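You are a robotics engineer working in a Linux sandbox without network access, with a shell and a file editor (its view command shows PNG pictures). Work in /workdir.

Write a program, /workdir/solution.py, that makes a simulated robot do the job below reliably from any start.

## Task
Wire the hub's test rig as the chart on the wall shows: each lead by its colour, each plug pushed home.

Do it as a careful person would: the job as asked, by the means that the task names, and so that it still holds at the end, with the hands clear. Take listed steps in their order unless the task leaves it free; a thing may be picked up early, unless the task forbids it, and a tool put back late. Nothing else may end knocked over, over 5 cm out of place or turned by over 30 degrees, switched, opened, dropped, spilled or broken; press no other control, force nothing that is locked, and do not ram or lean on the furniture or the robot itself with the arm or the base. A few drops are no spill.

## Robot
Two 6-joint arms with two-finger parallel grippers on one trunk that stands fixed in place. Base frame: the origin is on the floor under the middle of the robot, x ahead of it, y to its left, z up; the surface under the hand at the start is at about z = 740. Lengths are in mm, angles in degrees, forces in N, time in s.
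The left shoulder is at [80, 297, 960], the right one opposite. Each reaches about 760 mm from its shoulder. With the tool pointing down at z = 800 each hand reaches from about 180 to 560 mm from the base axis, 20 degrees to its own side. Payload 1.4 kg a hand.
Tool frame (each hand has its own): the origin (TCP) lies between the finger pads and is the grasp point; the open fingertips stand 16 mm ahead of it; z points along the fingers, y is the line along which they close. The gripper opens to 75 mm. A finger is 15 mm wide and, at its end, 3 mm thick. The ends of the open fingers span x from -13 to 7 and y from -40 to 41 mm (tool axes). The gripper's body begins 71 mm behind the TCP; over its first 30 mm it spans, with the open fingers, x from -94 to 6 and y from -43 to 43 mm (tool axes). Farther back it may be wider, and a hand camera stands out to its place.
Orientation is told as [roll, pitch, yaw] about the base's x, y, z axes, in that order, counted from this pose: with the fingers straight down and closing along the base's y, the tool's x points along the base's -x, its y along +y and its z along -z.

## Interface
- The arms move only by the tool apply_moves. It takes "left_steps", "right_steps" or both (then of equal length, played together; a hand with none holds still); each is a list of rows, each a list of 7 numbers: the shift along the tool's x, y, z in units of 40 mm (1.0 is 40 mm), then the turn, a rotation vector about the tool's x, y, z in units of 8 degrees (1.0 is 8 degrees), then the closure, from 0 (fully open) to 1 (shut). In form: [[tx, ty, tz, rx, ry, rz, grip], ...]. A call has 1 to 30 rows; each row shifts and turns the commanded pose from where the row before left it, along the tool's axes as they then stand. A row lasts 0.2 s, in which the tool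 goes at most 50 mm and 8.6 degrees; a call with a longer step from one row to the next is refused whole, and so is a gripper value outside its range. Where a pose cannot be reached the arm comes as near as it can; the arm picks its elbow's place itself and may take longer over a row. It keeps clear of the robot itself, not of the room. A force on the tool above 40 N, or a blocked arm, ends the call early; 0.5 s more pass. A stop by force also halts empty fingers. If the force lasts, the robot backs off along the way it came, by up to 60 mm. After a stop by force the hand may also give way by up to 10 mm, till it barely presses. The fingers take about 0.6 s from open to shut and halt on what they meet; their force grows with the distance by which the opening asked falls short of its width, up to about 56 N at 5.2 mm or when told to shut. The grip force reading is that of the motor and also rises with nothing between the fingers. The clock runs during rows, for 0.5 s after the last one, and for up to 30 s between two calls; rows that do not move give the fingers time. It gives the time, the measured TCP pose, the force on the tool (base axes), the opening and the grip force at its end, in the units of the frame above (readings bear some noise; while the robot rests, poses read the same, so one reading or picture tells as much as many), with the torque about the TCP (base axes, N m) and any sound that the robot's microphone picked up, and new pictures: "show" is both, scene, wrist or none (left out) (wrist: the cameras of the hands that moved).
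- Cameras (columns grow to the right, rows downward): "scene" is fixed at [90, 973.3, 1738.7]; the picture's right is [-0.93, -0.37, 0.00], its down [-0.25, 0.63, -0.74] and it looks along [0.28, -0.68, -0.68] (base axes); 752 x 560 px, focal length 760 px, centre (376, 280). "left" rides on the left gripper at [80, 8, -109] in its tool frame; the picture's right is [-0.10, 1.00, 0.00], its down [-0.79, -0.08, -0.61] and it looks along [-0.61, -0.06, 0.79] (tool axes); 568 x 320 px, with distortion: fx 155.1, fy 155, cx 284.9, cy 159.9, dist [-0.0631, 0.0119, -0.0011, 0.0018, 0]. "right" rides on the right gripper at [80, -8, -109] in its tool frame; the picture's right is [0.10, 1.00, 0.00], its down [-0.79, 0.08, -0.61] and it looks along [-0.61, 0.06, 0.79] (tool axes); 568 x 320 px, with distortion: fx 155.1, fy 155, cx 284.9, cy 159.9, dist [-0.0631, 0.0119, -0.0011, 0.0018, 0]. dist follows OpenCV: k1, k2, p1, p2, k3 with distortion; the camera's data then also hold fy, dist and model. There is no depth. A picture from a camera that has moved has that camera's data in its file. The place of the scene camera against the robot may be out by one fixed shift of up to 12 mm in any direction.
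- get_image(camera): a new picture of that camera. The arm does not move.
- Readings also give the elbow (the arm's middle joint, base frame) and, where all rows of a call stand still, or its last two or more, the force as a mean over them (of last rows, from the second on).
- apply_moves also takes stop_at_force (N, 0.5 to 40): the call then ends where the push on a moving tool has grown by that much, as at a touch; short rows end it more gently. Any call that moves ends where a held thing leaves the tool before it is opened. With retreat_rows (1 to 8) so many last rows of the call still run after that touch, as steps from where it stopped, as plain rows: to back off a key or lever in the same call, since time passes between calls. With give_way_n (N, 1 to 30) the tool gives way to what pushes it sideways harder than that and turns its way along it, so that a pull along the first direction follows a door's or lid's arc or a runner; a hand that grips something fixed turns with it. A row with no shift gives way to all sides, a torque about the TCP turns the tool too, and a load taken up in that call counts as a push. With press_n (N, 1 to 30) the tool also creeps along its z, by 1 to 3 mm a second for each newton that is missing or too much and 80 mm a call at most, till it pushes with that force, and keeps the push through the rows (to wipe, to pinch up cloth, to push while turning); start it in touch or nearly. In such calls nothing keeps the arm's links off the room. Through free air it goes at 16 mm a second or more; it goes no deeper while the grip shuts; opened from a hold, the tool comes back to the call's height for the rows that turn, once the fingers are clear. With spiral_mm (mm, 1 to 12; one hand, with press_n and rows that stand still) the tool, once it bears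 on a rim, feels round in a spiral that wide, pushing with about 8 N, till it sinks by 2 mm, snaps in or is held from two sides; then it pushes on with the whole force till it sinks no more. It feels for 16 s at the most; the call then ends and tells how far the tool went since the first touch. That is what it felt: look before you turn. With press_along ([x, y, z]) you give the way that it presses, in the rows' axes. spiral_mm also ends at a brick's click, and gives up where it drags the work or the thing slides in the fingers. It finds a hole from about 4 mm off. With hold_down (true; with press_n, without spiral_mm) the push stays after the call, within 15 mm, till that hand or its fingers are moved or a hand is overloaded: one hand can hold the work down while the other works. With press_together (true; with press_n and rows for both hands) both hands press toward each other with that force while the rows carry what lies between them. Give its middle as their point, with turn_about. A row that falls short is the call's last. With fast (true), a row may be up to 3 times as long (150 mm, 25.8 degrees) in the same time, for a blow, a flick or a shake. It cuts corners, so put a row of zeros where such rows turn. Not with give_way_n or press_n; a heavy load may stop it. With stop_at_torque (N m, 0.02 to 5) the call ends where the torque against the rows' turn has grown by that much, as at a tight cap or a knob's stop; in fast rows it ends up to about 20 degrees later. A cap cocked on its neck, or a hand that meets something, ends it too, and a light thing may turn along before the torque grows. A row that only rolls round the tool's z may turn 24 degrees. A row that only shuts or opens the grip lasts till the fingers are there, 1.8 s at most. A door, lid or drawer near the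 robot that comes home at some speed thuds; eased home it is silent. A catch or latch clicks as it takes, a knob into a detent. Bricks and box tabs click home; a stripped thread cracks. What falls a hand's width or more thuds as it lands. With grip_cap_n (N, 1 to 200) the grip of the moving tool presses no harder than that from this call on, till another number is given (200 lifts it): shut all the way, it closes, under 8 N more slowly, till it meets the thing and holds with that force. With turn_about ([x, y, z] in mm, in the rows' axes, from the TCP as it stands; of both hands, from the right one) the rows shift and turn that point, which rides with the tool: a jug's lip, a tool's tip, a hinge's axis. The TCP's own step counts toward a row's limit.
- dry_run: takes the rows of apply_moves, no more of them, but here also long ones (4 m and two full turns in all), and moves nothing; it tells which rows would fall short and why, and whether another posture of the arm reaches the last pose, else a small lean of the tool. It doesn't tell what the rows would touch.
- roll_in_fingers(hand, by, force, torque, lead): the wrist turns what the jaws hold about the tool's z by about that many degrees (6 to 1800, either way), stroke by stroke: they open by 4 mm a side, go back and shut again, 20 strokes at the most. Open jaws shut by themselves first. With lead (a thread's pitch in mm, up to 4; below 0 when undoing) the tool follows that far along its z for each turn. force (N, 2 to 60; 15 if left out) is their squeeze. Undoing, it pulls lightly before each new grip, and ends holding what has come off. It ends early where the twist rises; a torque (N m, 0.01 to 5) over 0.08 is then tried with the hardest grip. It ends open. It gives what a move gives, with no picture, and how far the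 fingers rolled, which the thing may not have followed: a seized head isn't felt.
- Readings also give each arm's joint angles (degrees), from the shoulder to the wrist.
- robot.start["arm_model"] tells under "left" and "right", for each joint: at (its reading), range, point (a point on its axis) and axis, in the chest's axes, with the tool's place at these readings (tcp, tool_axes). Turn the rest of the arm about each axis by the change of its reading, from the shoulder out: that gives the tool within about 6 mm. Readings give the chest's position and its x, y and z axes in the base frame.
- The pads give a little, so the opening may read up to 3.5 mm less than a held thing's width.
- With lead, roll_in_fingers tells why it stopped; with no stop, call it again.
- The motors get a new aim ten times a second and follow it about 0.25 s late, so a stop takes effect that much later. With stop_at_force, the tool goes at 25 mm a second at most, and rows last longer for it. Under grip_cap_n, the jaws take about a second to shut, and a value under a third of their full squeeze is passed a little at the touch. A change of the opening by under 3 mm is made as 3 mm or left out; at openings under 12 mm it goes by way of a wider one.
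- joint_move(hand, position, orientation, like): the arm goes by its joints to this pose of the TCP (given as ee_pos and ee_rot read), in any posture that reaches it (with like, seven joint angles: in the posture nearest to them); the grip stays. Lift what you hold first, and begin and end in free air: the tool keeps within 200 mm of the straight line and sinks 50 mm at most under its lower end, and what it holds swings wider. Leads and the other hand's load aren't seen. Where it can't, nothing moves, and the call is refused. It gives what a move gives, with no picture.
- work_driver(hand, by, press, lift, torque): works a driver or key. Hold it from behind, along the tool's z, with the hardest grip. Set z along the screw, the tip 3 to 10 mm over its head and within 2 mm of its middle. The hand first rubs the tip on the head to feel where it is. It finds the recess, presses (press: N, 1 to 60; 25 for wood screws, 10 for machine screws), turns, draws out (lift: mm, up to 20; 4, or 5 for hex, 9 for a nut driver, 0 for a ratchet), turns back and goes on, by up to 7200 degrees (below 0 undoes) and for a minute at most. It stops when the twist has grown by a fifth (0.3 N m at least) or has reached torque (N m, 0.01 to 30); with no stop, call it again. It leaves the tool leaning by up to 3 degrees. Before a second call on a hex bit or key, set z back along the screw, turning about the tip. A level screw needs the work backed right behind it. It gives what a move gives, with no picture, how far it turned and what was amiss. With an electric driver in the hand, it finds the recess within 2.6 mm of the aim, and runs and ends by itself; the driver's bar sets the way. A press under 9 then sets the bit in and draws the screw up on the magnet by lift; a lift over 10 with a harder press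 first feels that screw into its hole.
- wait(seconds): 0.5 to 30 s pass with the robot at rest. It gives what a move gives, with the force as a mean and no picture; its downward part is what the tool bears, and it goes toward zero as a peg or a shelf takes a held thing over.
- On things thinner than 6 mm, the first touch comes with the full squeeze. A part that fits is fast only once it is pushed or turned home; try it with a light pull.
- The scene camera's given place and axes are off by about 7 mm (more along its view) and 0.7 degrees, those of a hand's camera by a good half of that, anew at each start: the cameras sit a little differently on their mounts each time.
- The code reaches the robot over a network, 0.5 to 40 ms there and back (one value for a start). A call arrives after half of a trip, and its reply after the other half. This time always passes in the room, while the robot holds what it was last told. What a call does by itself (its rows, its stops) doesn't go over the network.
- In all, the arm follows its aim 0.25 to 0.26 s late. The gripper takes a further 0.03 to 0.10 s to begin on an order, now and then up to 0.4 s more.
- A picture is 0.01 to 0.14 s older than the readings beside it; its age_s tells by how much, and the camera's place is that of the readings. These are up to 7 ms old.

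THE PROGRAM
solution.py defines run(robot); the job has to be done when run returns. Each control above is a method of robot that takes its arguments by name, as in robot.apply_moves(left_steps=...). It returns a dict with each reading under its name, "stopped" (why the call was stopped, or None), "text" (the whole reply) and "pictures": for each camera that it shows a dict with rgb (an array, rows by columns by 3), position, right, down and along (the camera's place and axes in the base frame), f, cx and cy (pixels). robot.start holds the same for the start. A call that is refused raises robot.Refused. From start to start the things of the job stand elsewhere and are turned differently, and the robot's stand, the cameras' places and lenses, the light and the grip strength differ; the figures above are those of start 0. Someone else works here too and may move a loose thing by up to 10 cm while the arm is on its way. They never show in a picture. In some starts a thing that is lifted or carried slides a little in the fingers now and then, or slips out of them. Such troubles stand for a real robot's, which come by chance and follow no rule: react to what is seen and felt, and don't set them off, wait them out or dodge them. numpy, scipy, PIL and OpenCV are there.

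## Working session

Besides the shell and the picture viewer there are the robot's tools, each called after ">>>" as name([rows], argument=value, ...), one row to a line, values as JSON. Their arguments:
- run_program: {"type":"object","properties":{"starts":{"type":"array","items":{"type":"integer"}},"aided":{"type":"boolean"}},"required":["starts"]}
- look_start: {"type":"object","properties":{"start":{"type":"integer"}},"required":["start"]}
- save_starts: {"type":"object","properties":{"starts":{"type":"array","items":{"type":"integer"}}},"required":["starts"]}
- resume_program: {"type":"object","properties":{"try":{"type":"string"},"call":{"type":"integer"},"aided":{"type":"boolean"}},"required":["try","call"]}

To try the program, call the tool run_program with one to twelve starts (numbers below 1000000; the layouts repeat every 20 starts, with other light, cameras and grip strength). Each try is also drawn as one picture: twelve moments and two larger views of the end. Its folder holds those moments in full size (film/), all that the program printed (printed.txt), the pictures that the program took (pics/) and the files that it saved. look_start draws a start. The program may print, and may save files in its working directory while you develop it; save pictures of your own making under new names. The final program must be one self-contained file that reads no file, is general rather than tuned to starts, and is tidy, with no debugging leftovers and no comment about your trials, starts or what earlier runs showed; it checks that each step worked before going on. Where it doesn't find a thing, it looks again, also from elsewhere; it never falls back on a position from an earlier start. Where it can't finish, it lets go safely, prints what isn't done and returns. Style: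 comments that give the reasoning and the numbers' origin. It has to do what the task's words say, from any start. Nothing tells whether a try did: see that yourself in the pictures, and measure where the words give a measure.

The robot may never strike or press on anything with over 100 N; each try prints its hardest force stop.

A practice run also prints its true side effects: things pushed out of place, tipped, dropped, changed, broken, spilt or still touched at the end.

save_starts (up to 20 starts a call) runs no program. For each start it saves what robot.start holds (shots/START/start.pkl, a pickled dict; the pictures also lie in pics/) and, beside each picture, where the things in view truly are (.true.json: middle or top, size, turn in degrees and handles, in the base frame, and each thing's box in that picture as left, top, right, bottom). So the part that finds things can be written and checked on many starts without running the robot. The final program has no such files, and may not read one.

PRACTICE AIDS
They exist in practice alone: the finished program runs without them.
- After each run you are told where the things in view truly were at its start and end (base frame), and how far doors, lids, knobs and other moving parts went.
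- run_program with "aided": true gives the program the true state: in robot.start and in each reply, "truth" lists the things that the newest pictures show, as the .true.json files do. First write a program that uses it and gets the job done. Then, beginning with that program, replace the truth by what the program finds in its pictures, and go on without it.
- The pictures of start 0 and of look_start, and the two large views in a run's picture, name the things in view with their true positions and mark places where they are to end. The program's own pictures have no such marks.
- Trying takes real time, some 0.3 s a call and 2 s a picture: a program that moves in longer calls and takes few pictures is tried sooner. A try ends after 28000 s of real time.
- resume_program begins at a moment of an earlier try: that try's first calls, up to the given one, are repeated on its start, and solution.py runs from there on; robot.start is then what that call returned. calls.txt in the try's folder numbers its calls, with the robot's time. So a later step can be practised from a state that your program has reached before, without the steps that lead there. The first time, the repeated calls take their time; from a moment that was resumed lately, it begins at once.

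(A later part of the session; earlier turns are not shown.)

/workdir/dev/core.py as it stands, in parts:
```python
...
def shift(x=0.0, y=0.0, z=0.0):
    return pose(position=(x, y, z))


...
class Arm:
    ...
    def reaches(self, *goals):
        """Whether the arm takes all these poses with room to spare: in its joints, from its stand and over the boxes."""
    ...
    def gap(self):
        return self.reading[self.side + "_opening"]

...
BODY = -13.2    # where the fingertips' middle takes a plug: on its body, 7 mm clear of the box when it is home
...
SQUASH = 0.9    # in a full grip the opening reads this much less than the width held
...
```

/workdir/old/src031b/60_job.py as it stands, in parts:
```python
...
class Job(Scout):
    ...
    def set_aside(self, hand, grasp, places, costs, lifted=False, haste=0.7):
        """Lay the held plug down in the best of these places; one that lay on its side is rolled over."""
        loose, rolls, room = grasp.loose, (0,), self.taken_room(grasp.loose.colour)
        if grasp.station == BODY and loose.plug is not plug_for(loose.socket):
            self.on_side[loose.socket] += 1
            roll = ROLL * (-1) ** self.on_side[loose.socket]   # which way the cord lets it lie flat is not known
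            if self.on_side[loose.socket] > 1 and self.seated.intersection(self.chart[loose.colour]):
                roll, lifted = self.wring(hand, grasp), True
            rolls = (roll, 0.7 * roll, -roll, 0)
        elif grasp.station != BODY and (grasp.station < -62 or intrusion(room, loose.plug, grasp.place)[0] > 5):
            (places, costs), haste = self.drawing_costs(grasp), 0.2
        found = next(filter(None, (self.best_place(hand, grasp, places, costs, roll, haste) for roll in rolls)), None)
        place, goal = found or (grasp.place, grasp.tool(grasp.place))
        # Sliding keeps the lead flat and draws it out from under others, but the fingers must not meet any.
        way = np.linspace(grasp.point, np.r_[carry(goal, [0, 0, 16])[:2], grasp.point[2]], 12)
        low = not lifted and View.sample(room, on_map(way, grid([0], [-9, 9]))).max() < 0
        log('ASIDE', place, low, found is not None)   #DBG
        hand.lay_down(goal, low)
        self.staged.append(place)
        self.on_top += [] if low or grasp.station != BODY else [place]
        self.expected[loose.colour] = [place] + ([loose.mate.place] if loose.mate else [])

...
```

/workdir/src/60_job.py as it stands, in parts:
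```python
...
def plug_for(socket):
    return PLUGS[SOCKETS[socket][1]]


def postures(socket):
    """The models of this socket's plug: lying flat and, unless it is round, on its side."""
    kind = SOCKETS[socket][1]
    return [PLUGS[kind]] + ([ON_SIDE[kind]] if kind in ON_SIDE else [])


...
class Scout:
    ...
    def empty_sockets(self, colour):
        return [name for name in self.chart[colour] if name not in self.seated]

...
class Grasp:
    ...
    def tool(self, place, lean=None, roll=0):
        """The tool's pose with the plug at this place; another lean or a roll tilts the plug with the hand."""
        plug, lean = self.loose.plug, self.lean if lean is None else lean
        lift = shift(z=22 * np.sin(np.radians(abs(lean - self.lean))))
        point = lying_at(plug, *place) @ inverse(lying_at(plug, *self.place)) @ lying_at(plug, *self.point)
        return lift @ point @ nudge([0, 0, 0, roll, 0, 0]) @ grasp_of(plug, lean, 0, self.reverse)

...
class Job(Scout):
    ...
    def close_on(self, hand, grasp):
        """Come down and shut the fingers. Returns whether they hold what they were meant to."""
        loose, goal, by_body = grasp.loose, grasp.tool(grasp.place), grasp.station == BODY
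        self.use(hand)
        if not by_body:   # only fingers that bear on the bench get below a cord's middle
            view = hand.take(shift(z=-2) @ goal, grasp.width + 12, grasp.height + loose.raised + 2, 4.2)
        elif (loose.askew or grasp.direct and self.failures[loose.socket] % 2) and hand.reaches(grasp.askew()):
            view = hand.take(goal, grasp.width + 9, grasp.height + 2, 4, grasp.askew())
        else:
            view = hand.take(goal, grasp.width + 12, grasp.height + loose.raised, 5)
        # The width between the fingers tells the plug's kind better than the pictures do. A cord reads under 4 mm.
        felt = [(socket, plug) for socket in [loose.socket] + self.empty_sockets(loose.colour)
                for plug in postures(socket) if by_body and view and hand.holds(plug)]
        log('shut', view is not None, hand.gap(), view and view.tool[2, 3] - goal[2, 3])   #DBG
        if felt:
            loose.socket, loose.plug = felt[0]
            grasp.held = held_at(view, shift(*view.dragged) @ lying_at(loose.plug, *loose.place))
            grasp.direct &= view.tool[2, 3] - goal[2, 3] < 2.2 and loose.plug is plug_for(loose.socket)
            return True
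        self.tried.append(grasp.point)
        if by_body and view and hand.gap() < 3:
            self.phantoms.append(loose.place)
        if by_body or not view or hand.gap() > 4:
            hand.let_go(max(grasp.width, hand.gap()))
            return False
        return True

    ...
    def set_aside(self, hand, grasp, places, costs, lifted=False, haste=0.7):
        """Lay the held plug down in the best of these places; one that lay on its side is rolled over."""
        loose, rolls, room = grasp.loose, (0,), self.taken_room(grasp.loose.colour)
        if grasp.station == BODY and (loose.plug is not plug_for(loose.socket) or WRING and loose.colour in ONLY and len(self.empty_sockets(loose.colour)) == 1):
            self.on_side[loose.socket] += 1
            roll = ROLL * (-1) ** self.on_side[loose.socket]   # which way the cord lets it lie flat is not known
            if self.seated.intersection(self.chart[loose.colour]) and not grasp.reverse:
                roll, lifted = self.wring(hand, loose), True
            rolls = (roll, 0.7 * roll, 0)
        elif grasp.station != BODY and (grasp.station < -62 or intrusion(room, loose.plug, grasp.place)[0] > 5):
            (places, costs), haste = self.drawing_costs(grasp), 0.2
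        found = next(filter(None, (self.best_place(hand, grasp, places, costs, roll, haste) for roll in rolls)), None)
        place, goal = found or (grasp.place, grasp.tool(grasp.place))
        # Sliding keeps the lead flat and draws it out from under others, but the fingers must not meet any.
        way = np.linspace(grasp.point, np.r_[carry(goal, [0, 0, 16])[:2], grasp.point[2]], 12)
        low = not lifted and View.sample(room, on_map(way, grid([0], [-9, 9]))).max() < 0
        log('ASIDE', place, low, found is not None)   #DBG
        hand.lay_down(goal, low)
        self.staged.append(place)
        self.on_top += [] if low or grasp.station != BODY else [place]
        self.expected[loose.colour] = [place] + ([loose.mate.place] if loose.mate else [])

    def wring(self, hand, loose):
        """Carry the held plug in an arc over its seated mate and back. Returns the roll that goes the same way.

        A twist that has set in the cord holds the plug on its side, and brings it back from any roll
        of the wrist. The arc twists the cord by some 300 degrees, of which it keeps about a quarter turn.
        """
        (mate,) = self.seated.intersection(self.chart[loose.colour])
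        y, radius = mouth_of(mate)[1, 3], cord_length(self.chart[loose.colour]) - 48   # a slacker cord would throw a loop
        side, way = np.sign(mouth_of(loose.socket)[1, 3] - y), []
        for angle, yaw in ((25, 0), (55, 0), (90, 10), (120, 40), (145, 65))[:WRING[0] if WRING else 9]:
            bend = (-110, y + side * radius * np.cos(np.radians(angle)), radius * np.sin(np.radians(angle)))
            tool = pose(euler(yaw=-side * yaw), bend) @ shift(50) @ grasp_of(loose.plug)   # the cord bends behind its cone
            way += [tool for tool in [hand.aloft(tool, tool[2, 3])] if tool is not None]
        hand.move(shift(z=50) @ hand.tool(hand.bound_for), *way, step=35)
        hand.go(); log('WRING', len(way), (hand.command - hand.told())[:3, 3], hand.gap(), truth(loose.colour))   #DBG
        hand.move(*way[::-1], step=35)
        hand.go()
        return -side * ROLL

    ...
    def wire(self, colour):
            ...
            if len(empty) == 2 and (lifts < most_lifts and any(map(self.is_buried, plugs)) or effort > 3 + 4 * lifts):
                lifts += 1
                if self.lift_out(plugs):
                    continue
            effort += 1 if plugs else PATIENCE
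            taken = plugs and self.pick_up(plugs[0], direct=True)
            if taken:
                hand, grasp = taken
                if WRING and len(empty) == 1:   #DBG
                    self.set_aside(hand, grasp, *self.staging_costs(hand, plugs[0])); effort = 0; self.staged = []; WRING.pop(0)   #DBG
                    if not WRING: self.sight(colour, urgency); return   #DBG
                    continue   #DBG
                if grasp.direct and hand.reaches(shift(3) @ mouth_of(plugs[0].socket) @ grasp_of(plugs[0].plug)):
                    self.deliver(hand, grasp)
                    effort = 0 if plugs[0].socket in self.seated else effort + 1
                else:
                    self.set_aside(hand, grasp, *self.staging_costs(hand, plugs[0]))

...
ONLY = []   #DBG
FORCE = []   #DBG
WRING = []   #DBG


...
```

```bash
cd /workdir; cat src/50_hand.py
```

```text
# ------------------------------------------------------------ handling a plug

LEAN = 40.0     # leaning so far, the gripper's body clears the tall boxes and its camera the bench
BODY = -13.2    # where the fingertips' middle takes a plug: on its body, 7 mm clear of the box when it is home
FACE = -1.8     # where a tip that misses its socket comes to rest
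CAPTURE = 1.2   # a socket's chamfer takes a tip that lands this far off
SQUASH = 0.9    # in a full grip the opening reads this much less than the width held
ALOFT = 70.0    # an empty hand travels so high, as a cord may stand up in a loop
DIP = 1.2       # a push lifts a plug's nose by about this angle, so it starts that much down
PUSHES = (22, 22, 22, 23, 24, 26)   # in newtons; a catch snaps at up to 20
ROCK = 6.5      # a plug jams that is pitched half as many degrees off its socket


def grasp_of(plug, lean=LEAN, station=BODY, reverse=False):
    """The tool's pose in the frame of a lying plug: fingertips on the bench, `station` mm along the plug."""
    sin, cos = np.sin(np.radians(lean)), np.cos(np.radians(lean))
    tool = leaning([-16 * sin, 0, 16 * cos + 6.2 * sin - plug.body[2] / 2], lean)
    return pose(euler(yaw=180 * reverse), (station, 0, 0)) @ tool


def hand_points(gap):
    """Points all over the fingers, the gripper's body and its camera, in the tool frame."""
    pieces = finger_pieces(gap, 4) + finger_pieces(0, 3)
    pieces.append(np.array([(x, y, z) for z in (-71, -101) for x in (-94, 6) for y in (-43, 43)], float))
    pieces.append(np.array([(x, y, z) for z in (-100, -140) for x in (60, 105) for y in (-25, 25)], float))
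    parts = np.linspace(0, 1, 7)[:, None, None, None]
    return np.concatenate([(parts * p + (1 - parts) * p[:, None]).reshape(-1, 3) for p in pieces])


def is_clear(tool, gap, seated):
    """Whether the hand can come straight down to this pose without meeting the boxes or the seated plugs."""
    x, y, z = carry(tool, hand_points(gap)).T
    for left, right, _, top, *_ in FRONTS:
        if np.any((x > -3.5) & (-y > left - 4) & (-y < right + 4) & (z < top + 5)):
            return False
    for s, kind in (SOCKETS[name] for name in seated):
        half = np.where(x > -29, PLUGS[kind].body[1] / 2 + 2, 4.5)
        if np.any((x > -42) & (np.abs(y + s) < half) & (z < 7)):
            return False
    return True


def held_at(view, T):
    """The pose in the tool frame of a plug that lay at T: the jaws have centred and squared it."""
    seen = inverse(view.tool) @ T
    return pose(turn([0, np.degrees(np.arctan2(-seen[2, 0], seen[0, 0])), 0]), (seen[0, 3], 0.3, seen[2, 3]))


def from_hand(view):
    """The same picture with its camera's pose in the tool frame."""
    seen = copy.copy(view)
    seen.T, seen.tool = inverse(view.tool) @ view.T, np.eye(4)
    return seen


class Hole:
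    """What is known of where a socket lies as seen from the held plug: a chance for each offset (y, z).

    `risen` is how far above its reckoned place a picture shows the tip. That
    is an illusion more often than not, but the plug may have slid in the fingers.
    """

    def __init__(self, risen):
        self.offsets = grid(np.arange(-3, 3.01, 0.25), np.arange(-5, 5.01, 0.25))
        self.untried = np.ones(len(self.offsets))
        self.risen = risen
        self.expect(FACE)

    def expect(self, face):
        """A tip that meets the face early is farther from the camera than was thought, and so lower."""
        self.face, self.chances = np.clip(face, -5, 0.5), 0
        early = max(0, FACE - 0.5 - self.face)
        for weight, height, spread in ((1, 0, 0.6), (0.3 * ramp(abs(self.risen), 1, 2), -self.risen, 0.9)):
            off = (self.offsets - (0, height + 0.5 * early)) / (0.5, spread + 0.3 * early)
            self.chances = self.chances + weight * self.untried * (1 + (off ** 2).sum(1) / 4) ** -3

    def taken(self, landing):
        return 0.92 / (1 + np.exp((np.abs(self.offsets - landing).max(1) - CAPTURE) / 0.15))

    def chance(self, landing):
        return self.chances @ self.taken(landing) / self.chances.sum()

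    def best(self):
        return max(self.offsets, key=self.chance)

    def missed(self, landing):
        self.untried *= 1 - self.taken(landing)


class Hand(Arm):
    """An arm that can take a plug, push it into a socket or lay it down."""

    overshoot = 0.0   # how far beyond its stance the tool has to be sent; learnt as it goes
    pull = np.zeros(6)   # the strain of the held plug's cord on the joints

    def come_over(self, goal, height):
        """Bring the shut fingers over a thing of this height, which is to be taken at `goal`. Returns a picture.

        Friction in the first joint varies, and may leave the hand 5 mm to one
        side. The lead at which a joint has stuck shows how much it needs here.
        """
        above, self.opening = shift(z=height + 14) @ goal, 2
        self.travel(above, ALOFT)
        for again in range(3):
            if again:
                self.move(above, lag=np.clip(np.abs(self.commanded() - self.angles()) + 0.1, self.LAG, 1.0))
            view = self.look('above')
            log('over', (inverse(above) @ view.tool)[:3, 3], self.commanded() - self.angles())   #DBG
            if abs((inverse(above) @ view.tool)[1, 3]) < 1.4:
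                break
        return view

    def take(self, goal, opening, height, leeway=2.2, askew=None):
        """Come down on a thing of this height and shut the fingers; they open only just above it, to part cords.

        Returns a picture, or None if they stay more than `leeway` too high.
        A plug that does not lie flat is met at the pose `askew`, held lightly
        and pressed flat; the picture's `dragged` tells how far that moved it.
        """
        stop = goal if askew is None else askew
        self.pull = np.zeros(6)
        self.come_over(stop, height)
        self.move(shift(z=height + 4) @ stop, step=12)
        self.grip(opening)
        for depth in (1.0, 3.5):
            self.move(shift(z=-depth) @ stop, step=3.5)
            met = self.look('down').tool
            log('down', nudge_of(inverse(stop) @ met)[3:], met[:3, 3] - stop[:3, 3], self.force())   #DBG
            if met[2, 3] - stop[2, 3] < 1.0:
                break
        if met[2, 3] - stop[2, 3] > leeway:
            return None
        self.grip(0)
        if askew is not None:
            self.pause(4)
            self.go(grip_cap_n=3)
            log('light', self.gap())   #DBG
            q = self.angles_for(goal)
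            self.move(goal, step=4)
            self.send(q + self.lead(q, [0, 0, 16], (0, 0, -10)), 15)
            self.pause(2)
            self.send(q + self.lead(q, [0, 0, 16], (0, 0, -1)), 45)
            self.go()
            self.pause(2)
            self.go(grip_cap_n=200)
        view = self.look('shut')
        view.dragged = (carry(view.tool, [0, 0, 14]) - carry(met, [0, 0, 14])) * [1, 1, 0] * (askew is not None)
        return view

    def holds(self, plug):
        return abs(self.gap() + SQUASH - plug.body[1]) < 0.9

    def let_go(self, width):
        """Open the fingers a little and draw them out upwards."""
        self.grip(width + 8)
        here = self.tool(self.bound_for)
        self.move(here @ shift(z=-12), step=12)
        self.move(shift(z=20) @ here @ shift(z=-25))

    def lay_down(self, goal, low=False):
        """Take what is held to this pose of the tool, or as near as the hand can come down."""
        width = self.gap()
        goal = shift(z=max(0.5, BENCH - 1 - carry(goal, hand_points(width + 12))[:, 2].min())) @ goal
        self.travel(shift(z=12) @ goal, goal[2, 3] + 14 if low else 32, step=20 if low else 30)
        self.look('lay')
        self.move(goal, step=5)
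        self.go()
        self.let_go(width + 4)

    def aloft(self, tool, z):
        """This pose of the tool raised to height z, and tilted as far as the wrist needs that there; or None."""
        tilts = (pose(turn([0, -tilt, 0]) @ tool[:3, :3], (*tool[:2, 3], z)) for tilt in (0, 15, 30, 45, 60))
        return next(filter(self.reaches, tilts), None)

    def hoist(self, over, drop):
        """Lift the held lead, which will hang `drop` deep, clear of all, and let its end down under the pose `over`.

        It leaves the bench slowly, so that it swings little. It comes down
        slowly, so that the bench stops the swing where that is lowest.
        """
        here, touch = self.tool(self.bound_for), BENCH + drop
        for tool, z, step in ((here, touch - 100, 25), (here, touch + 20, 10), (here, touch + 110, 20),
                              (over, touch + 110, 20), (over, touch + 30, 20), (over, touch - 25, 6)):
            goal = self.aloft(tool, z)
            if goal is not None:
                self.move(goal, step=step)
                self.go()

    def landing(self, q, tip, x):
        """The posture in which a swing of the wrist alone brings the tip to the plane x, and where it meets it."""
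        for _ in range(3):
            q = q + self.WRIST_PITCH * (x - carry(self.tool(q), tip)[0]) / self.rates(q, tip)[0, 3]
        return q, carry(self.tool(q), tip)

    def stand_off(self, target, tip):
        """Come down to 6 mm before `target`, so that a swing of the wrist will land the tool there.

        The shoulder sticks and slips by millimetres, so it makes one steady
        move, repeated if it ends too far out. The rest is left to aim().
        """
        spot = carry(target, tip)
        stance = self.tool(self.landing(self.angles_for(target), tip, spot[0] - 6)[0])
        for again in range(3):
            if again:
                self.move(stance @ shift(z=-14))
            self.move(stance @ shift(z=self.overshoot - 5), step=15)
            self.move(stance @ shift(z=self.overshoot), step=3)
            view = self.look('standoff')
            short = carry(inverse(view.tool), stance[:3, 3])[2]
            self.overshoot += 0.5 * np.clip(short, -2, 2)
            log('short', short, self.overshoot)   #DBG
            if abs(short) < 1.3:
                break
        return view

    def aim(self, spot, tip):
        """Step the elbow and the wrist's yaw until the swing lands on the spot. Returns the miss that is left."""
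        for k in range(7):
            q = self.angles()
            touch, lands = self.landing(q, tip, spot[0])
            miss, rates = spot - lands, self.rates(touch, tip)
            log('miss', miss[1:])   #DBG
            if np.abs(miss).max() < 0.35 + 0.1 * k or k == 6:
                break
            step = np.r_[0, 0, np.linalg.solve(rates[:, 2:5], miss), 0]
            if abs(step[2]) > 3:   # more would tilt the plug by as many degrees
                break
            if abs(step[2]) < 0.45:
                step = np.r_[0, 0, 0, 0, np.linalg.solve(rates[:2, 3:5], miss[:2])[1], 0]
            else:
                step[3] += (self.landing(touch, tip, spot[0] - 6)[0] - q)[3]
            command = self.commanded()
            moved = np.abs(step) > 0.08
            lead = np.sign(step) * np.maximum(0.8 * self.LAG, np.sign(step) * (command - q) + 0.06)   # it sticks under less
            if k == 0 or np.any(self.strain() * step < 0):
                lead = np.sign(step) * 0.8 * self.LAG + self.strain()
            command[moved] = (q + 0.85 * step + lead)[moved]
            self.send(command, 5)
            self.go()
        return miss

    def pressing(self, q, tip, force):
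        """The command that, in posture q, pushes the tip ahead with this force, friction overcome."""
        ahead = self.angles_for(shift(1) @ self.tool(q), q) - q
        friction = self.LAG * np.clip(ahead / 0.03, -1, 1) * np.clip(force / 8, -1, 1)
        return q + self.lead(q, tip, (force, 0, -0.07 * force)) + friction + self.pull

    def feel(self, tip, mouth, tag):
        """End the moves and see where the held plug's tip has got to, counted from the socket's mouth."""
        view = self.look(tag)
        log(tag, carry(inverse(mouth) @ view.tool, tip), 'rot', turn_of(view.tool @ inverse(leaning([0, 0, 0], LEAN))), 'F', self.force(), self.gap(), self.heard)   #DBG
        return carry(inverse(mouth) @ view.tool, tip)

    def bring(self, plug, held, mouth):
        """Carry the held plug before a socket. Returns whether it is still held, and no cord holds the hand back."""
        self.travel(shift(FACE - plug.tip[0] - 16, 0, 20) @ mouth @ inverse(held), step=35)
        self.look('far')
        return self.holds(plug) and not self.held_back()

    def plug_in(self, plug, held, mouth):
        """Find the socket with the held plug and push it home. `held` is the plug's pose in the tool frame."""
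        def target(offset=(0, 0), x=FACE):
            return mouth @ nudge([x, *offset, 0, DIP, 0]) @ shift(-plug.tip[0]) @ inverse(held)

        self.heard = ""
        view = self.stand_off(target(), carry(held, [plug.tip[0], 0, 0]))
        seen = fit_plug([from_hand(view)], plug, held, near(held, [2, 0.5, 2.5, 0.5, 5, 1]))[0]
        slid = nudge_of(inverse(held) @ seen)
        log('slid', slid, carry(inverse(held) @ seen, [plug.tip[0], 0, 0])[2])   #DBG
        if abs(slid[4]) > 14 or abs(slid[2]) > 4 or not self.holds(plug):
            return False
        held = held @ nudge(slid * [0, 0.6, 0.2, 0, 0.2, 0.5])   # the shares that agree with where sockets are then felt
        tip = carry(held, [plug.tip[0], 0, 0])
        hole = Hole(carry(inverse(held) @ seen, [plug.tip[0], 0, 0])[2])
        for attempt in range(7):
            offset, face = hole.best(), hole.face
            spot = carry(mouth, [face + 0.2, *offset])
            if np.abs(self.aim(spot, tip)).max() > 1.0:
                self.move(self.tool() @ shift(z=-14))
                self.stand_off(target(offset, face), tip)
                self.aim(spot, tip)
            # The touch: the wrist swings on until it would press with 2.5 N.
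            start, command = self.angles(), self.commanded()
            touch = self.landing(start, tip, face)[0]
            self.pull = self.strain()
            command[3:] = (touch + self.pull)[3:]
            command[3] += self.lead(touch, tip, (2.5, 0, 0))[3] + self.LAG[3] * np.sign(touch[3] - start[3])
            log('pull', self.pull[3:])   #DBG
            self.send(command, 5)
            first = self.feel(tip, mouth, 'touch')
            if not -6 < first[0] < 2.5:
                return False
            if hole.chance(first[1:]) > 0.35 * hole.chance(offset) or attempt and first[0] > face + 0.5:
                # A push of 12 N leaves a tip that the chamfer has taken about a millimetre deeper.
                self.send(self.pressing(self.angles(), tip, 12), 22)
                self.pause()
                self.send(command, 45)
                second = self.feel(tip, mouth, 'probe')
                if second[0] - first[0] > 0.55 or second[0] > 0.8:
                    return self.push_home(plug, held, mouth)
                hole.missed(second[1:])
                hole.expect(second[0])
            else:
                hole.expect(first[0] + 0.1)
            q = self.angles()
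            back = self.landing(q, tip, first[0] - 6)[0]
            self.send(back + self.pull + self.LAG * np.sign(back - q), 6)
            self.look('back')
        return False

    def shove(self, tip, spot, orientations, force):
        """Push the tip towards a spot with this force, while the tool turns about it through these orientations.

        The command runs some 200 mm ahead of the soft arm for that. It comes
        back within the same call, or the arm would be taken to be blocked.
        """
        postures = [self.angles_for(pose(axes, spot - axes @ tip), self.angles()) for axes in orientations]
        self.send(self.pressing(postures[0], tip, force), 25 if len(postures) == 1 else 45)
        if len(postures) == 1:
            self.pause(2)
        else:
            self.send(self.pressing(postures[1], tip, force), 7)
        self.send(self.pressing(postures[-1], tip, 1.5), 45)
        return self.go()

    def push_home(self, plug, held, mouth, pushes=PUSHES):
        """Push until the catch snaps. Returns whether it did.

        The plug's pitch in the fingers is not well known, so all pushes but the
        first rock it, farther and farther to the side that lets it in deeper.
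        """
        tip, home = carry(held, [plug.tip[0], 0, 0]), mouth @ inverse(held)
        first = place = carry(inverse(mouth) @ self.tool(), tip)
        # A plug that enters with the hand too high hangs nose down in the fingers, by 2 degrees to the millimetre.
        droop = 2 * (first[2] - np.clip(first[2], -0.7, 0.7))
        side, rocked, sweep = 1 if droop < 0 else -1, Counter(), np.zeros(1)
        for count, force in enumerate(pushes):
            spot = carry(mouth, place + [0.6 * (plug.tip[0] - place[0]), 0, 0])
            pitches = np.clip(DIP - droop + sweep, -20, 12)   # beyond these the hand meets the bench or the boxes
            steady = self.shove(tip, spot, [turn([0, pitch, 0]) @ home[:3, :3] for pitch in pitches], force)
            before, place = place, self.feel(tip, mouth, 'push')
            if "snap" in self.heard:
                if count or not steady:   # a plug that is not square snaps up to 3 mm short of home
                    self.shove(tip, carry(mouth, place + [2, 0, 0]), [self.tool()[:3, :3]], force)
                    log('last')   #DBG
                return True
            skidded = np.abs(place - first)[1:].max() > 3 or place[0] < first[0] - 1.5
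            given_way = place[0] > plug.tip[0] + 3.5   # in the fingers, which would meet the box next
            if skidded or given_way or count > 1 and place[0] < first[0] + 0.5:
                break
            if count and place[0] < before[0] + 0.7:
                side = -side
            sweep = side * ROCK * (rocked[side] + np.arange(2))
            rocked[side] += 1
        return False

    def withdraw(self):
        """Draw the held plug out of its socket, pulling no harder than it takes. Returns whether it came."""
        q, back = self.angles(), shift(-28) @ self.tool()
        for force in (6, 11, 16, 22):
            self.send(self.pressing(q, np.zeros(3), -force), 15)
            self.bound_for = q
            self.move(back, step=25)
            self.go()
            log('withdraw', force, self.tool()[:3, 3] - back[:3, 3], self.gap(), self.heard)   #DBG
            if self.tool()[0, 3] < back[0, 3] + 14:
                return True
        return False
```

```bash
cd /workdir; python3 - <<'EOF'
import re
p='src/60_job.py'
s=open(p).read()
s=s.replace("""        if grasp.station == BODY and (loose.plug is not plug_for(loose.socket) or WRING and loose.colour in ONLY and len(self.empty_sockets(loose.colour)) == 1):""",
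"""        if grasp.station == BODY and loose.plug is not plug_for(loose.socket):""")
s=s.replace("""((25, 0), (55, 0), (90, 10), (120, 40), (145, 65))[:WRING[0] if WRING else 9]:""","""((25, 0), (55, 0), (90, 10), (120, 40), (145, 65), (158, 70)):""")
a=s.index("                if WRING and len(empty) == 1:   #DBG")
b=s.index("                if grasp.direct and hand.reaches(shift(3)")
s=s[:a]+s[b:]
s=s.replace("WRING = []   #DBG\n","")
s=re.sub(r"    k = layout\(robot\); ONLY.append.*#DBG\n","",s)
s=s.replace("""        log('shut', view is not None, hand.gap(), view and view.tool[2, 3] - goal[2, 3])   #DBG
        if felt:
""","""        log('shut', view is not None, hand.gap(), view and view.tool[2, 3] - goal[2, 3])   #DBG
        if by_body and view and abs(loose.roll) > 10 and not felt:   # rolled that far, it may be held across its corners
            felt = [(loose.socket, plug) for plug in postures(loose.socket)[1:]
                    if 0 < hand.gap() + SQUASH - plug.body[2] < 2.6]
            if felt: log('CORNERS')   #DBG
        if felt:
""")
open(p,'w').write(s)
EOF
cat src/40_plugs.py; grep -n "WRING" src/*
```

```text
# ----------------------------------------------------------------- the plugs
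# A plug's frame has its origin in the middle of the shoulder where the metal
# tip leaves the body, x towards the tip and z up as the plug lies.


class Plug:
    """One make of plug: body and tip as (length, width, height), and the cone that takes the cord."""

    def __init__(self, body, tip, cone, round_=False):
        self.body, self.tip, self.cone, self.round = body, tip, cone, round_
        length, wide, narrow = cone
        self.parts = [prism(0, tip[0], tip[1:], tip[1:], round_),
                      prism(-body[0], 0, body[1:], body[1:], round_),
                      prism(-body[0] - length, -body[0], (narrow, narrow), (wide, wide), True)]


def prism(back, front, back_size, front_size, round_):
    """The faces of a box or cone along x, as quadrilaterals with their outward normals."""
    if round_:
        angles = np.arange(10) * np.pi / 5
        ring = 0.51 * np.c_[np.cos(angles), np.sin(angles)]
    else:
        ring = 0.5 * np.array([(1, 1), (-1, 1), (-1, -1), (1, -1)])
    n = len(ring)
    a, b = np.c_[np.full(n, back), ring * back_size], np.c_[np.full(n, front), ring * front_size]
    faces = [(a[k], a[(k + 1) % n], b[(k + 1) % n], b[k]) for k in range(n)]
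    for k in range(n // 2 - 1):
        corners = [k, k + 1, n - 2 - k, n - 1 - k]
        faces += [b[corners], a[corners[::-1]]]
    faces = np.array(faces)
    normals = np.cross(faces[:, 2] - faces[:, 0], faces[:, 3] - faces[:, 1])
    return faces, normals / np.linalg.norm(normals, axis=1, keepdims=True)


PLUGS = {
    "wide": Plug((25.5, 15.6, 7.6), (7.7, 12, 4.5), (12, 7.5, 4.2)),
    "narrow": Plug((25.5, 12.2, 6.3), (4.8, 8.3, 2.6), (12, 6.3, 4.2)),
    "round": Plug((25.7, 9.6, 9.6), (8, 4.6, 4.6), (12, 7.5, 4.2), True),
    "network": Plug((25.5, 13.7, 11.8), (10.4, 12.4, 7.2), (12, 7.5, 4.2)),
}
ON_SIDE = {kind: Plug(*[(length, height, width) for length, width, height in (plug.body, plug.tip)], plug.cone)
           for kind, plug in PLUGS.items() if not plug.round}


def edge_ramps(corners, pixels):
    """For polygons (..., corner, 2), clockwise on the screen: how much of each pixel lies within each edge."""
    along = np.roll(corners, -1, axis=-2) - corners
    inward = np.stack([along[..., 1], -along[..., 0]], -1) / (np.linalg.norm(along, axis=-1, keepdims=True) + 1e-9)
    depth = inward.astype(np.float32) @ pixels.T - (inward * corners).sum(-1, keepdims=True).astype(np.float32)
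    return np.clip(depth + 0.5, 0, 1)


class Patch:
    """The part of a picture round a plug, and how well a pose of the plug explains it.

    The plug is drawn as layers whose colours are left free (so light and
    reflections need not be known); the best colours follow by least squares.
    """

    def __init__(self, view, plug, T, margin=6):
        self.view = view
        outline = view.project(carry(T, np.concatenate([faces.reshape(-1, 3) for faces, _ in plug.parts])))
        self.low = np.maximum(np.floor(outline.min(0)).astype(int) - margin, 0)
        high = np.minimum(np.ceil(outline.max(0)).astype(int) + margin + 1, view.grey.shape[::-1])
        self.usable = bool(np.all(high - self.low > 2 * margin) and np.all(high - self.low < 200))
        if not self.usable:
            return
        self.shape = tuple((high - self.low)[::-1])
        self.pixels = np.stack(np.meshgrid(*map(np.arange, self.shape[::-1])), -1).reshape(-1, 2).astype(np.float32)
        self.image = blur(view.rgb[self.low[1]:high[1], self.low[0]:high[0]], 0.5).reshape(-1, 3)
        self.fingers = np.zeros(len(self.pixels), np.float32)
        for piece in finger_pieces(view.gap, 4):
            hull = cv2.convexHull(view.project(carry(view.tool, piece)).astype(np.float32), clockwise=True)[:, 0]
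            self.fingers = np.maximum(self.fingers, edge_ramps(hull - self.low, self.pixels).min(0))
        cover = 1 - self.layers(plug, T)[:, :, -1]
        distance = cv2.distanceTransform((cover < 0.5).astype(np.uint8), cv2.DIST_L2, 3).ravel()
        hidden = cv2.dilate(self.fingers.reshape(self.shape), np.ones((3, 3))).ravel()
        self.used = np.flatnonzero((distance <= margin) & (hidden < 0.5))
        self.usable = len(self.used) > 100
        self.weight = np.ones(len(self.used), np.float32)
        self.place = (self.pixels[self.used] - self.pixels[self.used].mean(0)) / 20 if self.usable else None

    def layers(self, plug, T):
        """Cover and shading of tip, body and cone, and what is left of the background."""
        eye = carry(inverse(T), self.view.T[:3, 3])
        free = np.ones(len(self.pixels), np.float32)
        drawn = np.zeros((3, 4, len(self.pixels)), np.float32)
        order = (0, 1, 2) if eye[0] > 0 else (2, 1, 0) if eye[0] < -plug.body[0] else (1, 0, 2)
        for k in order:
            faces, normals = plug.parts[k]
            facing = ((eye - faces[:, 0]) * normals).sum(1) > 0
            ramps = edge_ramps(self.view.project(carry(T, faces[facing])) - self.low, self.pixels)
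            cover = np.maximum(ramps[:, 0] + ramps[:, 2] - 1, 0) * np.maximum(ramps[:, 1] + ramps[:, 3] - 1, 0)
            drawn[k] = np.c_[np.ones(facing.sum()), normals[facing]].T.astype(np.float32) @ cover * free
            free = np.maximum(free - drawn[k, 0], 0)
        stack = np.vstack([drawn[0, [0, 2]], drawn[1], drawn[2, [0, 2, 3]], free])
        return blur(np.ascontiguousarray(stack.T).reshape(*self.shape, -1), 0.85)

    def basis(self, plug, T):
        layers = self.layers(plug, T)
        free = layers[:, :, -1]
        shade = [(free * blur(1 - free, sigma)).ravel()[self.used] for sigma in (2.0, 4.5)]   # its shadow
        layers = layers.reshape(len(self.pixels), -1)[self.used]
        return np.c_[layers, layers[:, -1:] * self.place, np.transpose(shade)]

    def explain(self, plug, T):
        """Fit the colours for this pose and weigh the pixels anew. Returns the weighted error."""
        basis, image = self.basis(plug, T), self.image[self.used]
        for _ in range(2):
            weighted = basis * self.weight[:, None]
            self.solver = np.linalg.inv(weighted.T @ weighted + 0.03 * np.eye(basis.shape[1])) @ weighted.T
            self.colours = self.solver @ (image * self.weight[:, None])
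            error = image - basis @ self.colours
            # Hue is far steadier than brightness, so each mix of the colours counts by its own scatter.
            felt = error * self.weight[:, None]
            self.scatter = felt.T @ felt / (self.weight ** 2).sum() + np.eye(3)
            self.whiten = np.linalg.inv(np.linalg.cholesky(4 * self.scatter)).T.astype(np.float32)
            self.weight = 1 / np.sqrt(1 + ((error @ self.whiten) ** 2).sum(1) / 3)
        self.weighted, self.model = weighted, basis @ self.colours
        return (error * self.weight[:, None] @ self.whiten).ravel()

    def change(self, plug, T):
        """How the drawing changes with another pose, beyond what other colours could do."""
        delta = (self.basis(plug, T) @ self.colours - self.model) * self.weight[:, None]
        return ((delta - self.weighted @ (self.solver @ delta)) @ self.whiten).ravel()


def fit_plug(views, plug, T, belief, rounds=8):
    """The pose near T that explains the views best, and its covariance; belief(T) adds whitened misfits."""
    steps = np.diag([0.2, 0.2, 0.2, 0.5, 0.5, 0.5])
    for k in range(rounds):
        if k % 3 == 0:
            patches = [p for p in (Patch(view, plug, T, 8 if k == 0 else 6) for view in views) if p.usable]
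        misfit = np.concatenate([p.explain(plug, T) / 2 for p in patches] + [-belief(T)])
        J = np.transpose([np.concatenate([p.change(plug, T @ nudge(d)) / 2 for p in patches]
                                         + [belief(T @ nudge(d)) - belief(T)]) / d.sum() for d in steps])
        doubt = np.linalg.inv(J.T @ J)
        step = doubt @ J.T @ misfit
        T = T @ nudge(1.3 * step)
        if np.abs(step / steps.diagonal()).max() < 0.1:
            break
    return T, doubt, patches


def near(guess, sigmas):
    return lambda T: nudge_of(inverse(guess) @ T) / np.array(sigmas, float)


def lying_at(plug, x, y, yaw):
    return pose(euler(yaw=yaw), (x, y, BENCH + plug.body[2] / 2))


def unexplained(patches):
    return np.mean([np.linalg.slogdet(p.scatter)[1] for p in patches] or [99])


def fit_lying(views, plug, place):
    """How much of the views a plug leaves unexplained that lies flat near this place, and its best place."""
    start = lying_at(plug, *place)
    T, _, patches = fit_plug(views, plug, start, near(start, (10, 10, 0.1, 0.3, 0.3, 10)), 12)
    return unexplained(patches), place_of(T)


def fit_free(views, plug, place):
    """A plug's pose when it need not lie flat: its place, how far its middle is raised, its roll and its pitch."""
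    start = lying_at(plug, *place)
    T = fit_plug(views, plug, start, near(start, (10, 10, 8, 0.3 if plug.round else 25, 15, 10)), 12)[0]
    half = plug.body[0] / 2
    x, y, z = carry(T, [-half, 0, 0])
    return behind(np.array([x, y, heading(T)]), -half), z - start[2, 3], *turn_of(inverse(start) @ T)[:2]


def levered(plug, mouth, pitch, yaw):
    """The pose of a seated plug that has been turned about the middle of its tip."""
    return mouth @ shift(plug.tip[0] / 2) @ pose(euler(0, pitch, yaw)) @ shift(-plug.tip[0] / 2)


def fit_seated(view, plug, mouth):
    """The pitch and yaw of a seated plug, which a tug on its cord can lever by 30 degrees.

    Straight ones are seen within 10 and 5 degrees, so less counts as none.
    """
    fits = []
    for pitch, yaw, out in ((0, 0, 0), (-22, -18, 2), (-22, 0, 2), (-22, 18, 2)):
        start = levered(plug, mouth, pitch, yaw) @ shift(-out)
        seen, _, patches = fit_plug([view], plug, start, near(start, (2, 1.2, 0.7, 2, 8, 12)), 10)
        x, y, z = carry(inverse(mouth) @ seen, [-20, 0, 0]) - [plug.tip[0] / 2, 0, 0]
        fits.append((unexplained(patches) + 0.1 * out, *np.degrees(np.arctan([-z / x, y / x]))))
    _, pitch, yaw = min(fits)
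    return pitch * (pitch < -14), yaw * (abs(yaw) > 5)

src/60_job.py:520:        hand.go(); log('WRING', len(way), (hand.command - hand.told())[:3, 3], hand.gap(), truth(loose.colour))   #DBG
```

```bash
cd /workdir; cat src/05_debug.py; cat dev/story.py; cat src/30_arm.py
```

```text
import sys; sys.path.insert(0,'/workdir/dev')   #DBG
from dbg import log, note, odd, record, truth, layout   #DBG
import sys,re
# story.py batch start... : one line for each step
def short(x): return x.replace('computer','pc').replace('tester','t').replace('network','net').replace('supply','sup').replace(' ','')
for s in sys.argv[2:]:
    print('==',s); line=''
    for l in open(f'/workdir/runs/{sys.argv[1]}_start{s}/out.txt'):
        w=l.split()
        if len(w)<2: continue
        n,t=w[0],w[1]; r=l.split(None,2)[2].strip() if len(w)>2 else ''
        nums=lambda x: ','.join(str(round(float(a))) for a in x.split())
        if t=='SIGHT':
            if line: print(line)
            m=re.match(r'(.*?) \(\(\[(.*?)\]',r); k=r.split('truth')[0].count('['); line=f"{n} {short(m[1])}{'/'*(k-1)} ({nums(m[2])})"
        elif t=='GRASP':
            m=re.findall(r'-?[\d.]+',r); line+=f" {r[0].upper()}"+('' if (m[0],m[1])==('-13.20','40.00') and 'False' in r else f"[{float(m[0]):.0f}/{float(m[1]):.0f}{'r' if 'True' in r else ''}]")+(f" c{float(m[2]):.1f}" if float(m[2])>.5 else '')+('~' if 'askew' in r else '')
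        elif t=='shut': line+=' HIGH' if 'False' in r else f" g{float(w[3]):.1f}"+(f'h{float(w[4]):.0f}' if float(w[4])>2 else '')
        elif t=='ROOM': line+=f" ROOM:{w[2]}{float(w[3]):.0f}"
        elif t=='touch': line+=' t'
        elif t=='probe': line+='p'
        elif t=='push': line+='P'+('!' if 'snap' in r else '')
        elif t=='DONE': line+=f" DONE@{float(w[-1]):.0f}"
        elif t=='FAILED': line+=f" {'CAUGHT' if 'caught' in r else 'FAIL'}(g{float(w[-1]):.1f})"
        elif t=='ASIDE': line+=f" >({nums(re.search(r'\[(.*?)\]',r)[1])})"+('' if w[-2]=='True' else '^')+('' if w[-1]=='True' else '?')
        elif t=='halt': line+=f" <{n} {r[r.find("hand)")+6:][:22]}>" if 'reach' not in r else f' <{n} reach>'
        elif t=='PULL': line+=f'\n{n} PULL {short(r)}'
        elif t=='LIFT': line+=f'\n{n} LIFT {r}'
        elif t=='LAND': line+=f' LAND {r}'
        elif t=='last': line+='L'
        elif t=='END': line+=f' END {r}'
        elif t=='withdraw': line+=f' w{w[2]}'
        elif t=='NO': line+=' NOGRASP'
        elif t=='NOT': line+=f' | {n} NOTFOUND {w[3]}'
        elif t=='AGAIN': line=line.rstrip('P')+('.' if w[-2]=='False' and float(w[-1])<1.5 else f' | {n} AGAIN {short(r)} ')
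        elif t=='SOUND' and 'snap' not in r: line+=f' [{n} {r[-28:]}]'
        elif t=='INSPECT':
            m=re.match(r'(.*?) \[(.*?)\] \[(.*?)\]',r); e=sorted(map(float,m[2].split()))[-2:]
            if e and sum(e)/len(e)>.72: line+=f' | {n} GONE {m[1]}'
        elif t=='CAP' or 'Traceback' in l: line+=' '+t
    print(line)
# ------------------------------------------------------------------ the arms

JOINTS = [0, 1, 3, 4, 5, 6]   # of the seven angles that are told, the third is a dummy

# A finger's cross sections in the tool frame, measured from its outline in the
# hand cameras: z, x of its far edge, x of its near edge, thickness at each.
FINGER = [(16, -7.2, 6.2, 2.5, 3.1), (-13, -27.3, 7.6, 4.0, 7.4), (-35, -40.1, 7.6, 8.0, 16.5),
          (-71, -94.0, 7.6, 10.0, 30.0)]


def finger_pieces(gap, sections=3):
    """Both fingers as convex pieces of eight corners each."""
    pieces = []
    for side in (1, -1):
        rings = [[(far, side * (gap / 2 + 0.7), z), (near, side * (gap / 2 + 0.7), z),
                  (near, side * (gap / 2 + thick), z), (far, side * (gap / 2 + thin), z)]
                 for z, far, near, thin, thick in FINGER[:sections]]
        pieces += [np.array(a + b) for a, b in zip(rings, rings[1:])]
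    return pieces


def finger_outline(view, gap, mount):
    """Points on the fingers' outline (tool frame) and its outward direction in the picture."""
    points, outward = [], []
    for piece in finger_pieces(gap):
        pixels = view.project(piece, mount)
        hull = cv2.convexHull(pixels.astype(np.float32), returnPoints=False)[:, 0]
        for a, b in zip(hull, np.roll(hull, -1)):
            if piece[a, 2] != piece[b, 2] or piece[a, 2] == FINGER[0][0]:   # no cut between two pieces
                along = pixels[b] - pixels[a]
                count = max(1, int(np.linalg.norm(along) / 3))
                points += [piece[a] + (piece[b] - piece[a]) * (k + 0.5) / count for k in range(count)]
                outward += [np.array([along[1], -along[0]]) / np.linalg.norm(along)] * count
    return np.array(points), np.array(outward)


class Chain:
    """An arm's kinematics as the motors see it, in the base frame."""

    def __init__(self, start, side):
        model = start["arm_model"][side]
        chest = pose(np.array(start["chest axes"], float).T, start["chest position"])
        self.zero = np.array(model["at"])[JOINTS]
        self.limits = np.array(model["range"])[JOINTS]
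        self.points = carry(chest, np.array(model["point"])[JOINTS])
        axes = np.array(model["axis"])[JOINTS] @ chest[:3, :3].T
        self.axes = axes / np.linalg.norm(axes, axis=1, keepdims=True)
        self.tool = chest @ pose(Rotation.from_matrix(np.array(model["tool_axes"]).T).as_matrix(), model["tcp"])

    def links(self, q):
        """The tool's pose, each joint's axis and a point on that."""
        T, axes, points = np.eye(4), [], []
        for axis, point, angle in zip(self.axes, self.points, q - self.zero):
            axes.append(T[:3, :3] @ axis)
            points.append(carry(T, point))
            R = turn(axis * angle)
            T = T @ pose(R, point - R @ point)
        return T @ self.tool, np.array(axes), np.array(points)

    def forward(self, q):
        """The tool's pose, and its Jacobian in mm and degrees for each degree."""
        T, axes, points = self.links(q)
        return T, np.vstack([np.radians(np.cross(axes, T[:3, 3] - points)).T, axes.T])

    def solve(self, goal, q):
        """Joint angles near q that put the tool at goal, or None."""
        q = np.array(q, float)
        for _ in range(40):
            T, J = self.forward(q)
            error = np.r_[goal[:3, 3] - T[:3, 3], turn_of(goal[:3, :3] @ T[:3, :3].T)]
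            if np.abs(error).max() < 0.01:
                return q
            step = np.linalg.lstsq(J, error, rcond=None)[0]
            q += step / max(1, np.abs(step).max() / 15)
        return None


class Arm:
    """One arm with its hand camera. Poses going in and out are true poses in the rig frame.

    The motors' readings are off by some degrees, so a Kalman filter keeps
    estimating 18 numbers from each picture of the rig: the joints' offsets,
    the camera's seat on the hand and the rig's place before the robot.
    """

    # How far a joint's command must lead it before it moves (measured on slow sweeps).
    LAG = np.array([0.3, 0.85, 0.45, 0.7, 0.4, 0.4])
    # The joints are springs: 80 and, in the wrist, 10 N m to the radian (from force readings against their lag).
    STIFFNESS = np.array([80e3, 80e3, 80e3, 10e3, 10e3, 10e3])
    WRIST_PITCH = np.eye(6)[3]

    def __init__(self, robot, side, finder, rig):
        self.robot, self.side, self.finder = robot, side, finder
        self.chain = Chain(robot.start, side)
        self.reading = robot.start
        self.command = self.told()
        self.opening = 75.0
        self.heard = ""
        self.rows = []
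        self.bound_for = self.angles()
        self.seat = inverse(self.told()) @ View(robot.start["pictures"][side]).told
        self.rig = rig
        self.state = np.zeros(18)
        self.doubt = np.diag(np.r_[1, 1, 1, 3, 1, 4, 4, 4, 4, 0.4, 0.4, 0.4, 15, 15, 8, 0.3, 0.3, 1] ** 2)
        self.last_look = self.angles()

    # --- where the hand is

    def told(self):
        return pose(euler(*self.reading[self.side + "_ee_rot"]) @ FINGERS_DOWN, self.reading[self.side + "_ee_pos"])

    def angles(self):
        """The motors' angles; the pose is told more finely than they are."""
        coarse = np.array(self.reading[self.side + "_joint angles"])[JOINTS]
        fine = self.chain.solve(self.told(), coarse)
        return coarse if fine is None else fine

    def tool(self, q=None, state=None):
        q = self.angles() if q is None else q
        state = self.state if state is None else state
        return inverse(self.rig @ nudge(state[12:])) @ self.chain.forward(q + state[:6])[0]

    def mount(self, state=None):
        return self.seat @ nudge((self.state if state is None else state)[6:12])

    def rig_pose(self):
        return self.rig @ nudge(self.state[12:])

    def angles_for(self, goal, near=None):
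        near = self.chain.zero * [0, 1, 1, 1, 1, 0] if near is None else near
        q = self.chain.solve(self.rig_pose() @ goal, near + self.state[:6])
        return None if q is None else q - self.state[:6]

    def reaches(self, *goals):
        """Whether the arm takes all these poses with room to spare: in its joints, from its stand and over the boxes."""
        for goal in goals:
            # Dry runs show the stand to bar the camera within 190 and the fingers within 230 mm.
            places = carry(self.rig_pose() @ goal, [self.seat[:3, 3], (0, 0, 0)])
            if np.any((places[:, 0] < (203, 240)) & (places[:, 2] < 880)):
                return False
            q = self.angles_for(goal)
            if q is None or np.any(q < self.chain.limits[:, 0] + [5, 5, 30, 5, 5, 5]):   # nor with a straight elbow
                return False
            if np.any(q > self.chain.limits[:, 1] - 5):
                return False
            _, axes, points = self.chain.links(q + self.state[:6])
            x, _, z = carry(inverse(self.rig_pose()), points[4] - 75 * axes[4])   # the motor that juts from the wrist
            if x > -20 and z < 104:   # it is 25 mm in radius, and the tallest boxes reach to 79
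                return False
        return True

    def rates(self, q, point):
        """How a point of the tool moves with each joint, in mm to the degree."""
        here = carry(self.tool(q), point)
        return np.transpose([(carry(self.tool(q + 0.01 * e), point) - here) / 0.01 for e in np.eye(6)])

    def lead(self, q, point, force):
        """How far each joint's command must lead it to press with this force at a point of the tool."""
        return np.degrees(np.degrees(self.rates(q, point).T @ np.array(force, float)) / self.STIFFNESS)

    def gap(self):
        return self.reading[self.side + "_opening"]

    def force(self):
        return np.array(self.reading.get(self.side + "_mean force", self.reading[self.side + "_wrist_force"]))

    def look(self, tag=''):
        """End the moves, take a picture and learn from it. Its `fixed` tells whether the rig was seen."""
        self.go()
        view = View(self.robot.get_image(camera=self.side)["pictures"][self.side])
        q = self.angles()
        # Play and sag in the joints change with every move, the more the longer it is.
        wander = 0.1 + 0.008 * np.minimum(np.abs(q - self.last_look), 30)
        self.doubt[:6, :6] += np.diag(wander ** 2)
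        self.last_look = q
        for _ in range(2):
            guess = self.tool(q) @ self.mount()
            H = np.transpose([nudge_of(inverse(guess) @ self.tool(q, x) @ self.mount(x)) / 0.01
                              for x in self.state + 0.01 * np.eye(18)])
            expected = H @ self.doubt @ H.T
            view.T = guess
            information = self.finder.locate(view, expected)
            view.fixed = information is not None
            if not view.fixed:
                break
            correction = nudge_of(inverse(guess) @ view.T)
            linear = np.abs(correction[3:]).max() < 1   # a longer step has to be taken again from where it ends
            self.learn(H, correction, information if linear else np.zeros((6, 6)))
            if linear:
                break
        view.tool = view.T @ inverse(self.mount())
        view.gap = self.gap()
        note(self, view, tag)   #DBG
        return view

    def learn(self, H, correction, information):
        """Kalman update: a fit with this information has moved H @ state by `correction`."""
        expected = H @ self.doubt @ H.T
        gain = self.doubt @ H.T @ np.linalg.inv(expected)
        self.state = self.state + gain @ correction
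        doubt = self.doubt - gain @ (expected - np.linalg.inv(np.linalg.inv(expected) + information)) @ gain.T
        self.doubt = (doubt + doubt.T) / 2

    def find_fingers(self, groups):
        """Learn the camera's seat from the fingers' outline. Each group holds views with one opening.

        The fingers are darker than nearly all that passes behind them, so the
        brightest value of each pixel leaves them alone on a light ground.
        """
        view = groups[0][0]
        images = [blur(np.max([v.grey for v in group], 0), 0.7) for group in groups]
        gaps = [group[0].gap for group in groups]
        H = np.eye(18)[6:12]
        whiten = np.linalg.inv(np.linalg.cholesky(H @ self.doubt @ H.T))
        start = self.mount()

        def contrast(offset):
            total = 0.0
            for image, (points, outward) in zip(images, outlines):
                pixels = view.project(points, start @ nudge(offset))[None]
                total += (view.sample(image, pixels + 1.5 * outward) - view.sample(image, pixels - 1.5 * outward)).sum()
            return total

        outlines = [finger_outline(view, gap, start) for gap in gaps]
        grid = np.arange(-12.0, 12.1, 1.5)
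        x = max((np.array([a, b, c, 0, 0, 0]) for a in grid for b in grid for c in (-7, 0, 7)), key=contrast)
        for reach in (4, 3, 2, 2):
            steps = np.arange(-reach, reach + 0.01, 0.25)
            edges = []
            for image, gap in zip(images, gaps):
                points, outward = finger_outline(view, gap, start @ nudge(x))
                pixels = view.project(points, start @ nudge(x))
                profile = view.sample(image, pixels[:, None] + outward[:, None] * steps[:, None])
                rise = np.gradient(cv2.GaussianBlur(profile, (9, 1), 2), axis=1)
                edges.append((points, outward, pixels + outward * steps[rise.argmax(1), None]))
            points, outward, pixels = (np.concatenate(part) for part in zip(*edges))

            def misfit(x):
                return np.r_[((view.project(points, start @ nudge(x)) - pixels) * outward).sum(1) / 0.5, whiten @ x]

            fit = least_squares(misfit, x, loss="soft_l1")
            x = fit.x
        if np.median(np.abs(fit.fun[:-6])) > 1:
            return False
        self.learn(H, x, fit.jac[:-6].T @ fit.jac[:-6])
        return True

    # --- moving: rows are gathered, and played by go() or look()

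    def send(self, posture, step=45.0):
        """Add rows, of at most `step` mm and 8 degrees, that take the motors' command to this posture."""
        goal = self.chain.forward(posture)[0]
        way, spin = goal[:3, 3] - self.command[:3, 3], turn_of(inverse(self.command) @ goal)
        count = int(max(1, np.ceil(np.linalg.norm(way) / step), np.ceil(np.linalg.norm(spin) / 8)))
        for k in range(count):
            axes = self.command[:3, :3] @ turn(spin * k / count)
            self.rows.append([*(axes.T @ way / count / 40), *(spin / count / 8), 1 - self.opening / 75])
        self.command = goal

    def pause(self, rows=1):
        self.rows += [[0.0] * 6 + [1 - self.opening / 75]] * rows

    def grip(self, opening):
        self.opening = opening
        self.pause(2)

    def move(self, *goals, step=45.0, lag=LAG):
        """Go through these poses, leading each joint by its lag."""
        for goal in goals:
            q, aim = self.bound_for, self.angles_for(goal)
            if aim is None:
                continue
            aim = np.clip(aim, *(self.chain.limits + [4, -4]).T)
            if abs(aim[5] - q[5]) > 90:   # the shorter way round might run into the wrist's stop
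                halfway = pose(self.tool((q + aim) / 2)[:3, :3], (self.tool(q)[:3, 3] + goal[:3, 3]) / 2)
                between = self.angles_for(halfway, (q + aim) / 2)
                self.send((q + aim) / 2 if between is None else between, step)
            self.send(aim + lag * np.clip((aim - q) / 0.3, -1, 1), step)
            self.bound_for = aim

    def travel(self, goal, height=32.0, step=45.0):
        """Go to a pose by way of a height that clears the plugs and their cords, unless it is close at hand."""
        ends = (self.tool(self.bound_for), goal)
        if np.abs(nudge_of(inverse(ends[0]) @ goal)).max() > 13:
            self.move(*[shift(z=height - T[2, 3]) @ T for T in ends if T[2, 3] < height - 8], step=step)
        self.move(goal, step=step)

    def go(self, **options):
        """Play the rows. Returns whether all of them ran."""
        rows, self.rows = np.array(self.rows).tolist(), []
        whole = True
        while rows and whole:
            self.reading = self.robot.apply_moves(**{self.side + "_steps": rows[:30]}, **options)
            self.heard += self.reading.get("heard", "")
            rows = rows[30:]
            whole = not self.reading["stopped"] and "out of reach" not in self.reading["text"]
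        if not whole:
            log("halt", self.side, odd(self.reading))   #DBG
            self.regain()
        self.bound_for = self.angles()
        return whole

    def regain(self):
        """After a halt the commanded pose is unknown; a joint move to where the tool stands sets it anew."""
        self.command = self.told()
        try:
            self.reading = self.robot.joint_move(hand=self.side, position=self.reading[self.side + "_ee_pos"],
                                                 orientation=self.reading[self.side + "_ee_rot"],
                                                 like=self.reading[self.side + "_joint angles"])
        except self.robot.Refused as refusal:
            print("The %s arm goes on from its measured pose: %s" % (self.side, refusal))

    def commanded(self):
        q = self.chain.solve(self.command, self.angles())
        return self.angles() if q is None else q

    def held_back(self):
        """Whether something keeps the tool from its command; by itself it stays under 12 mm from it sideways."""
        return np.linalg.norm((self.command - self.told())[:2, 3]) > 22

    def strain(self):
        """How far the command leads the wrist's joints beyond their friction, as it must against a taut cord."""
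        lead = self.commanded() - self.angles()
        return (lead - np.clip(lead, -self.LAG, self.LAG)) * [0, 0, 0, 1, 1, 1]
```

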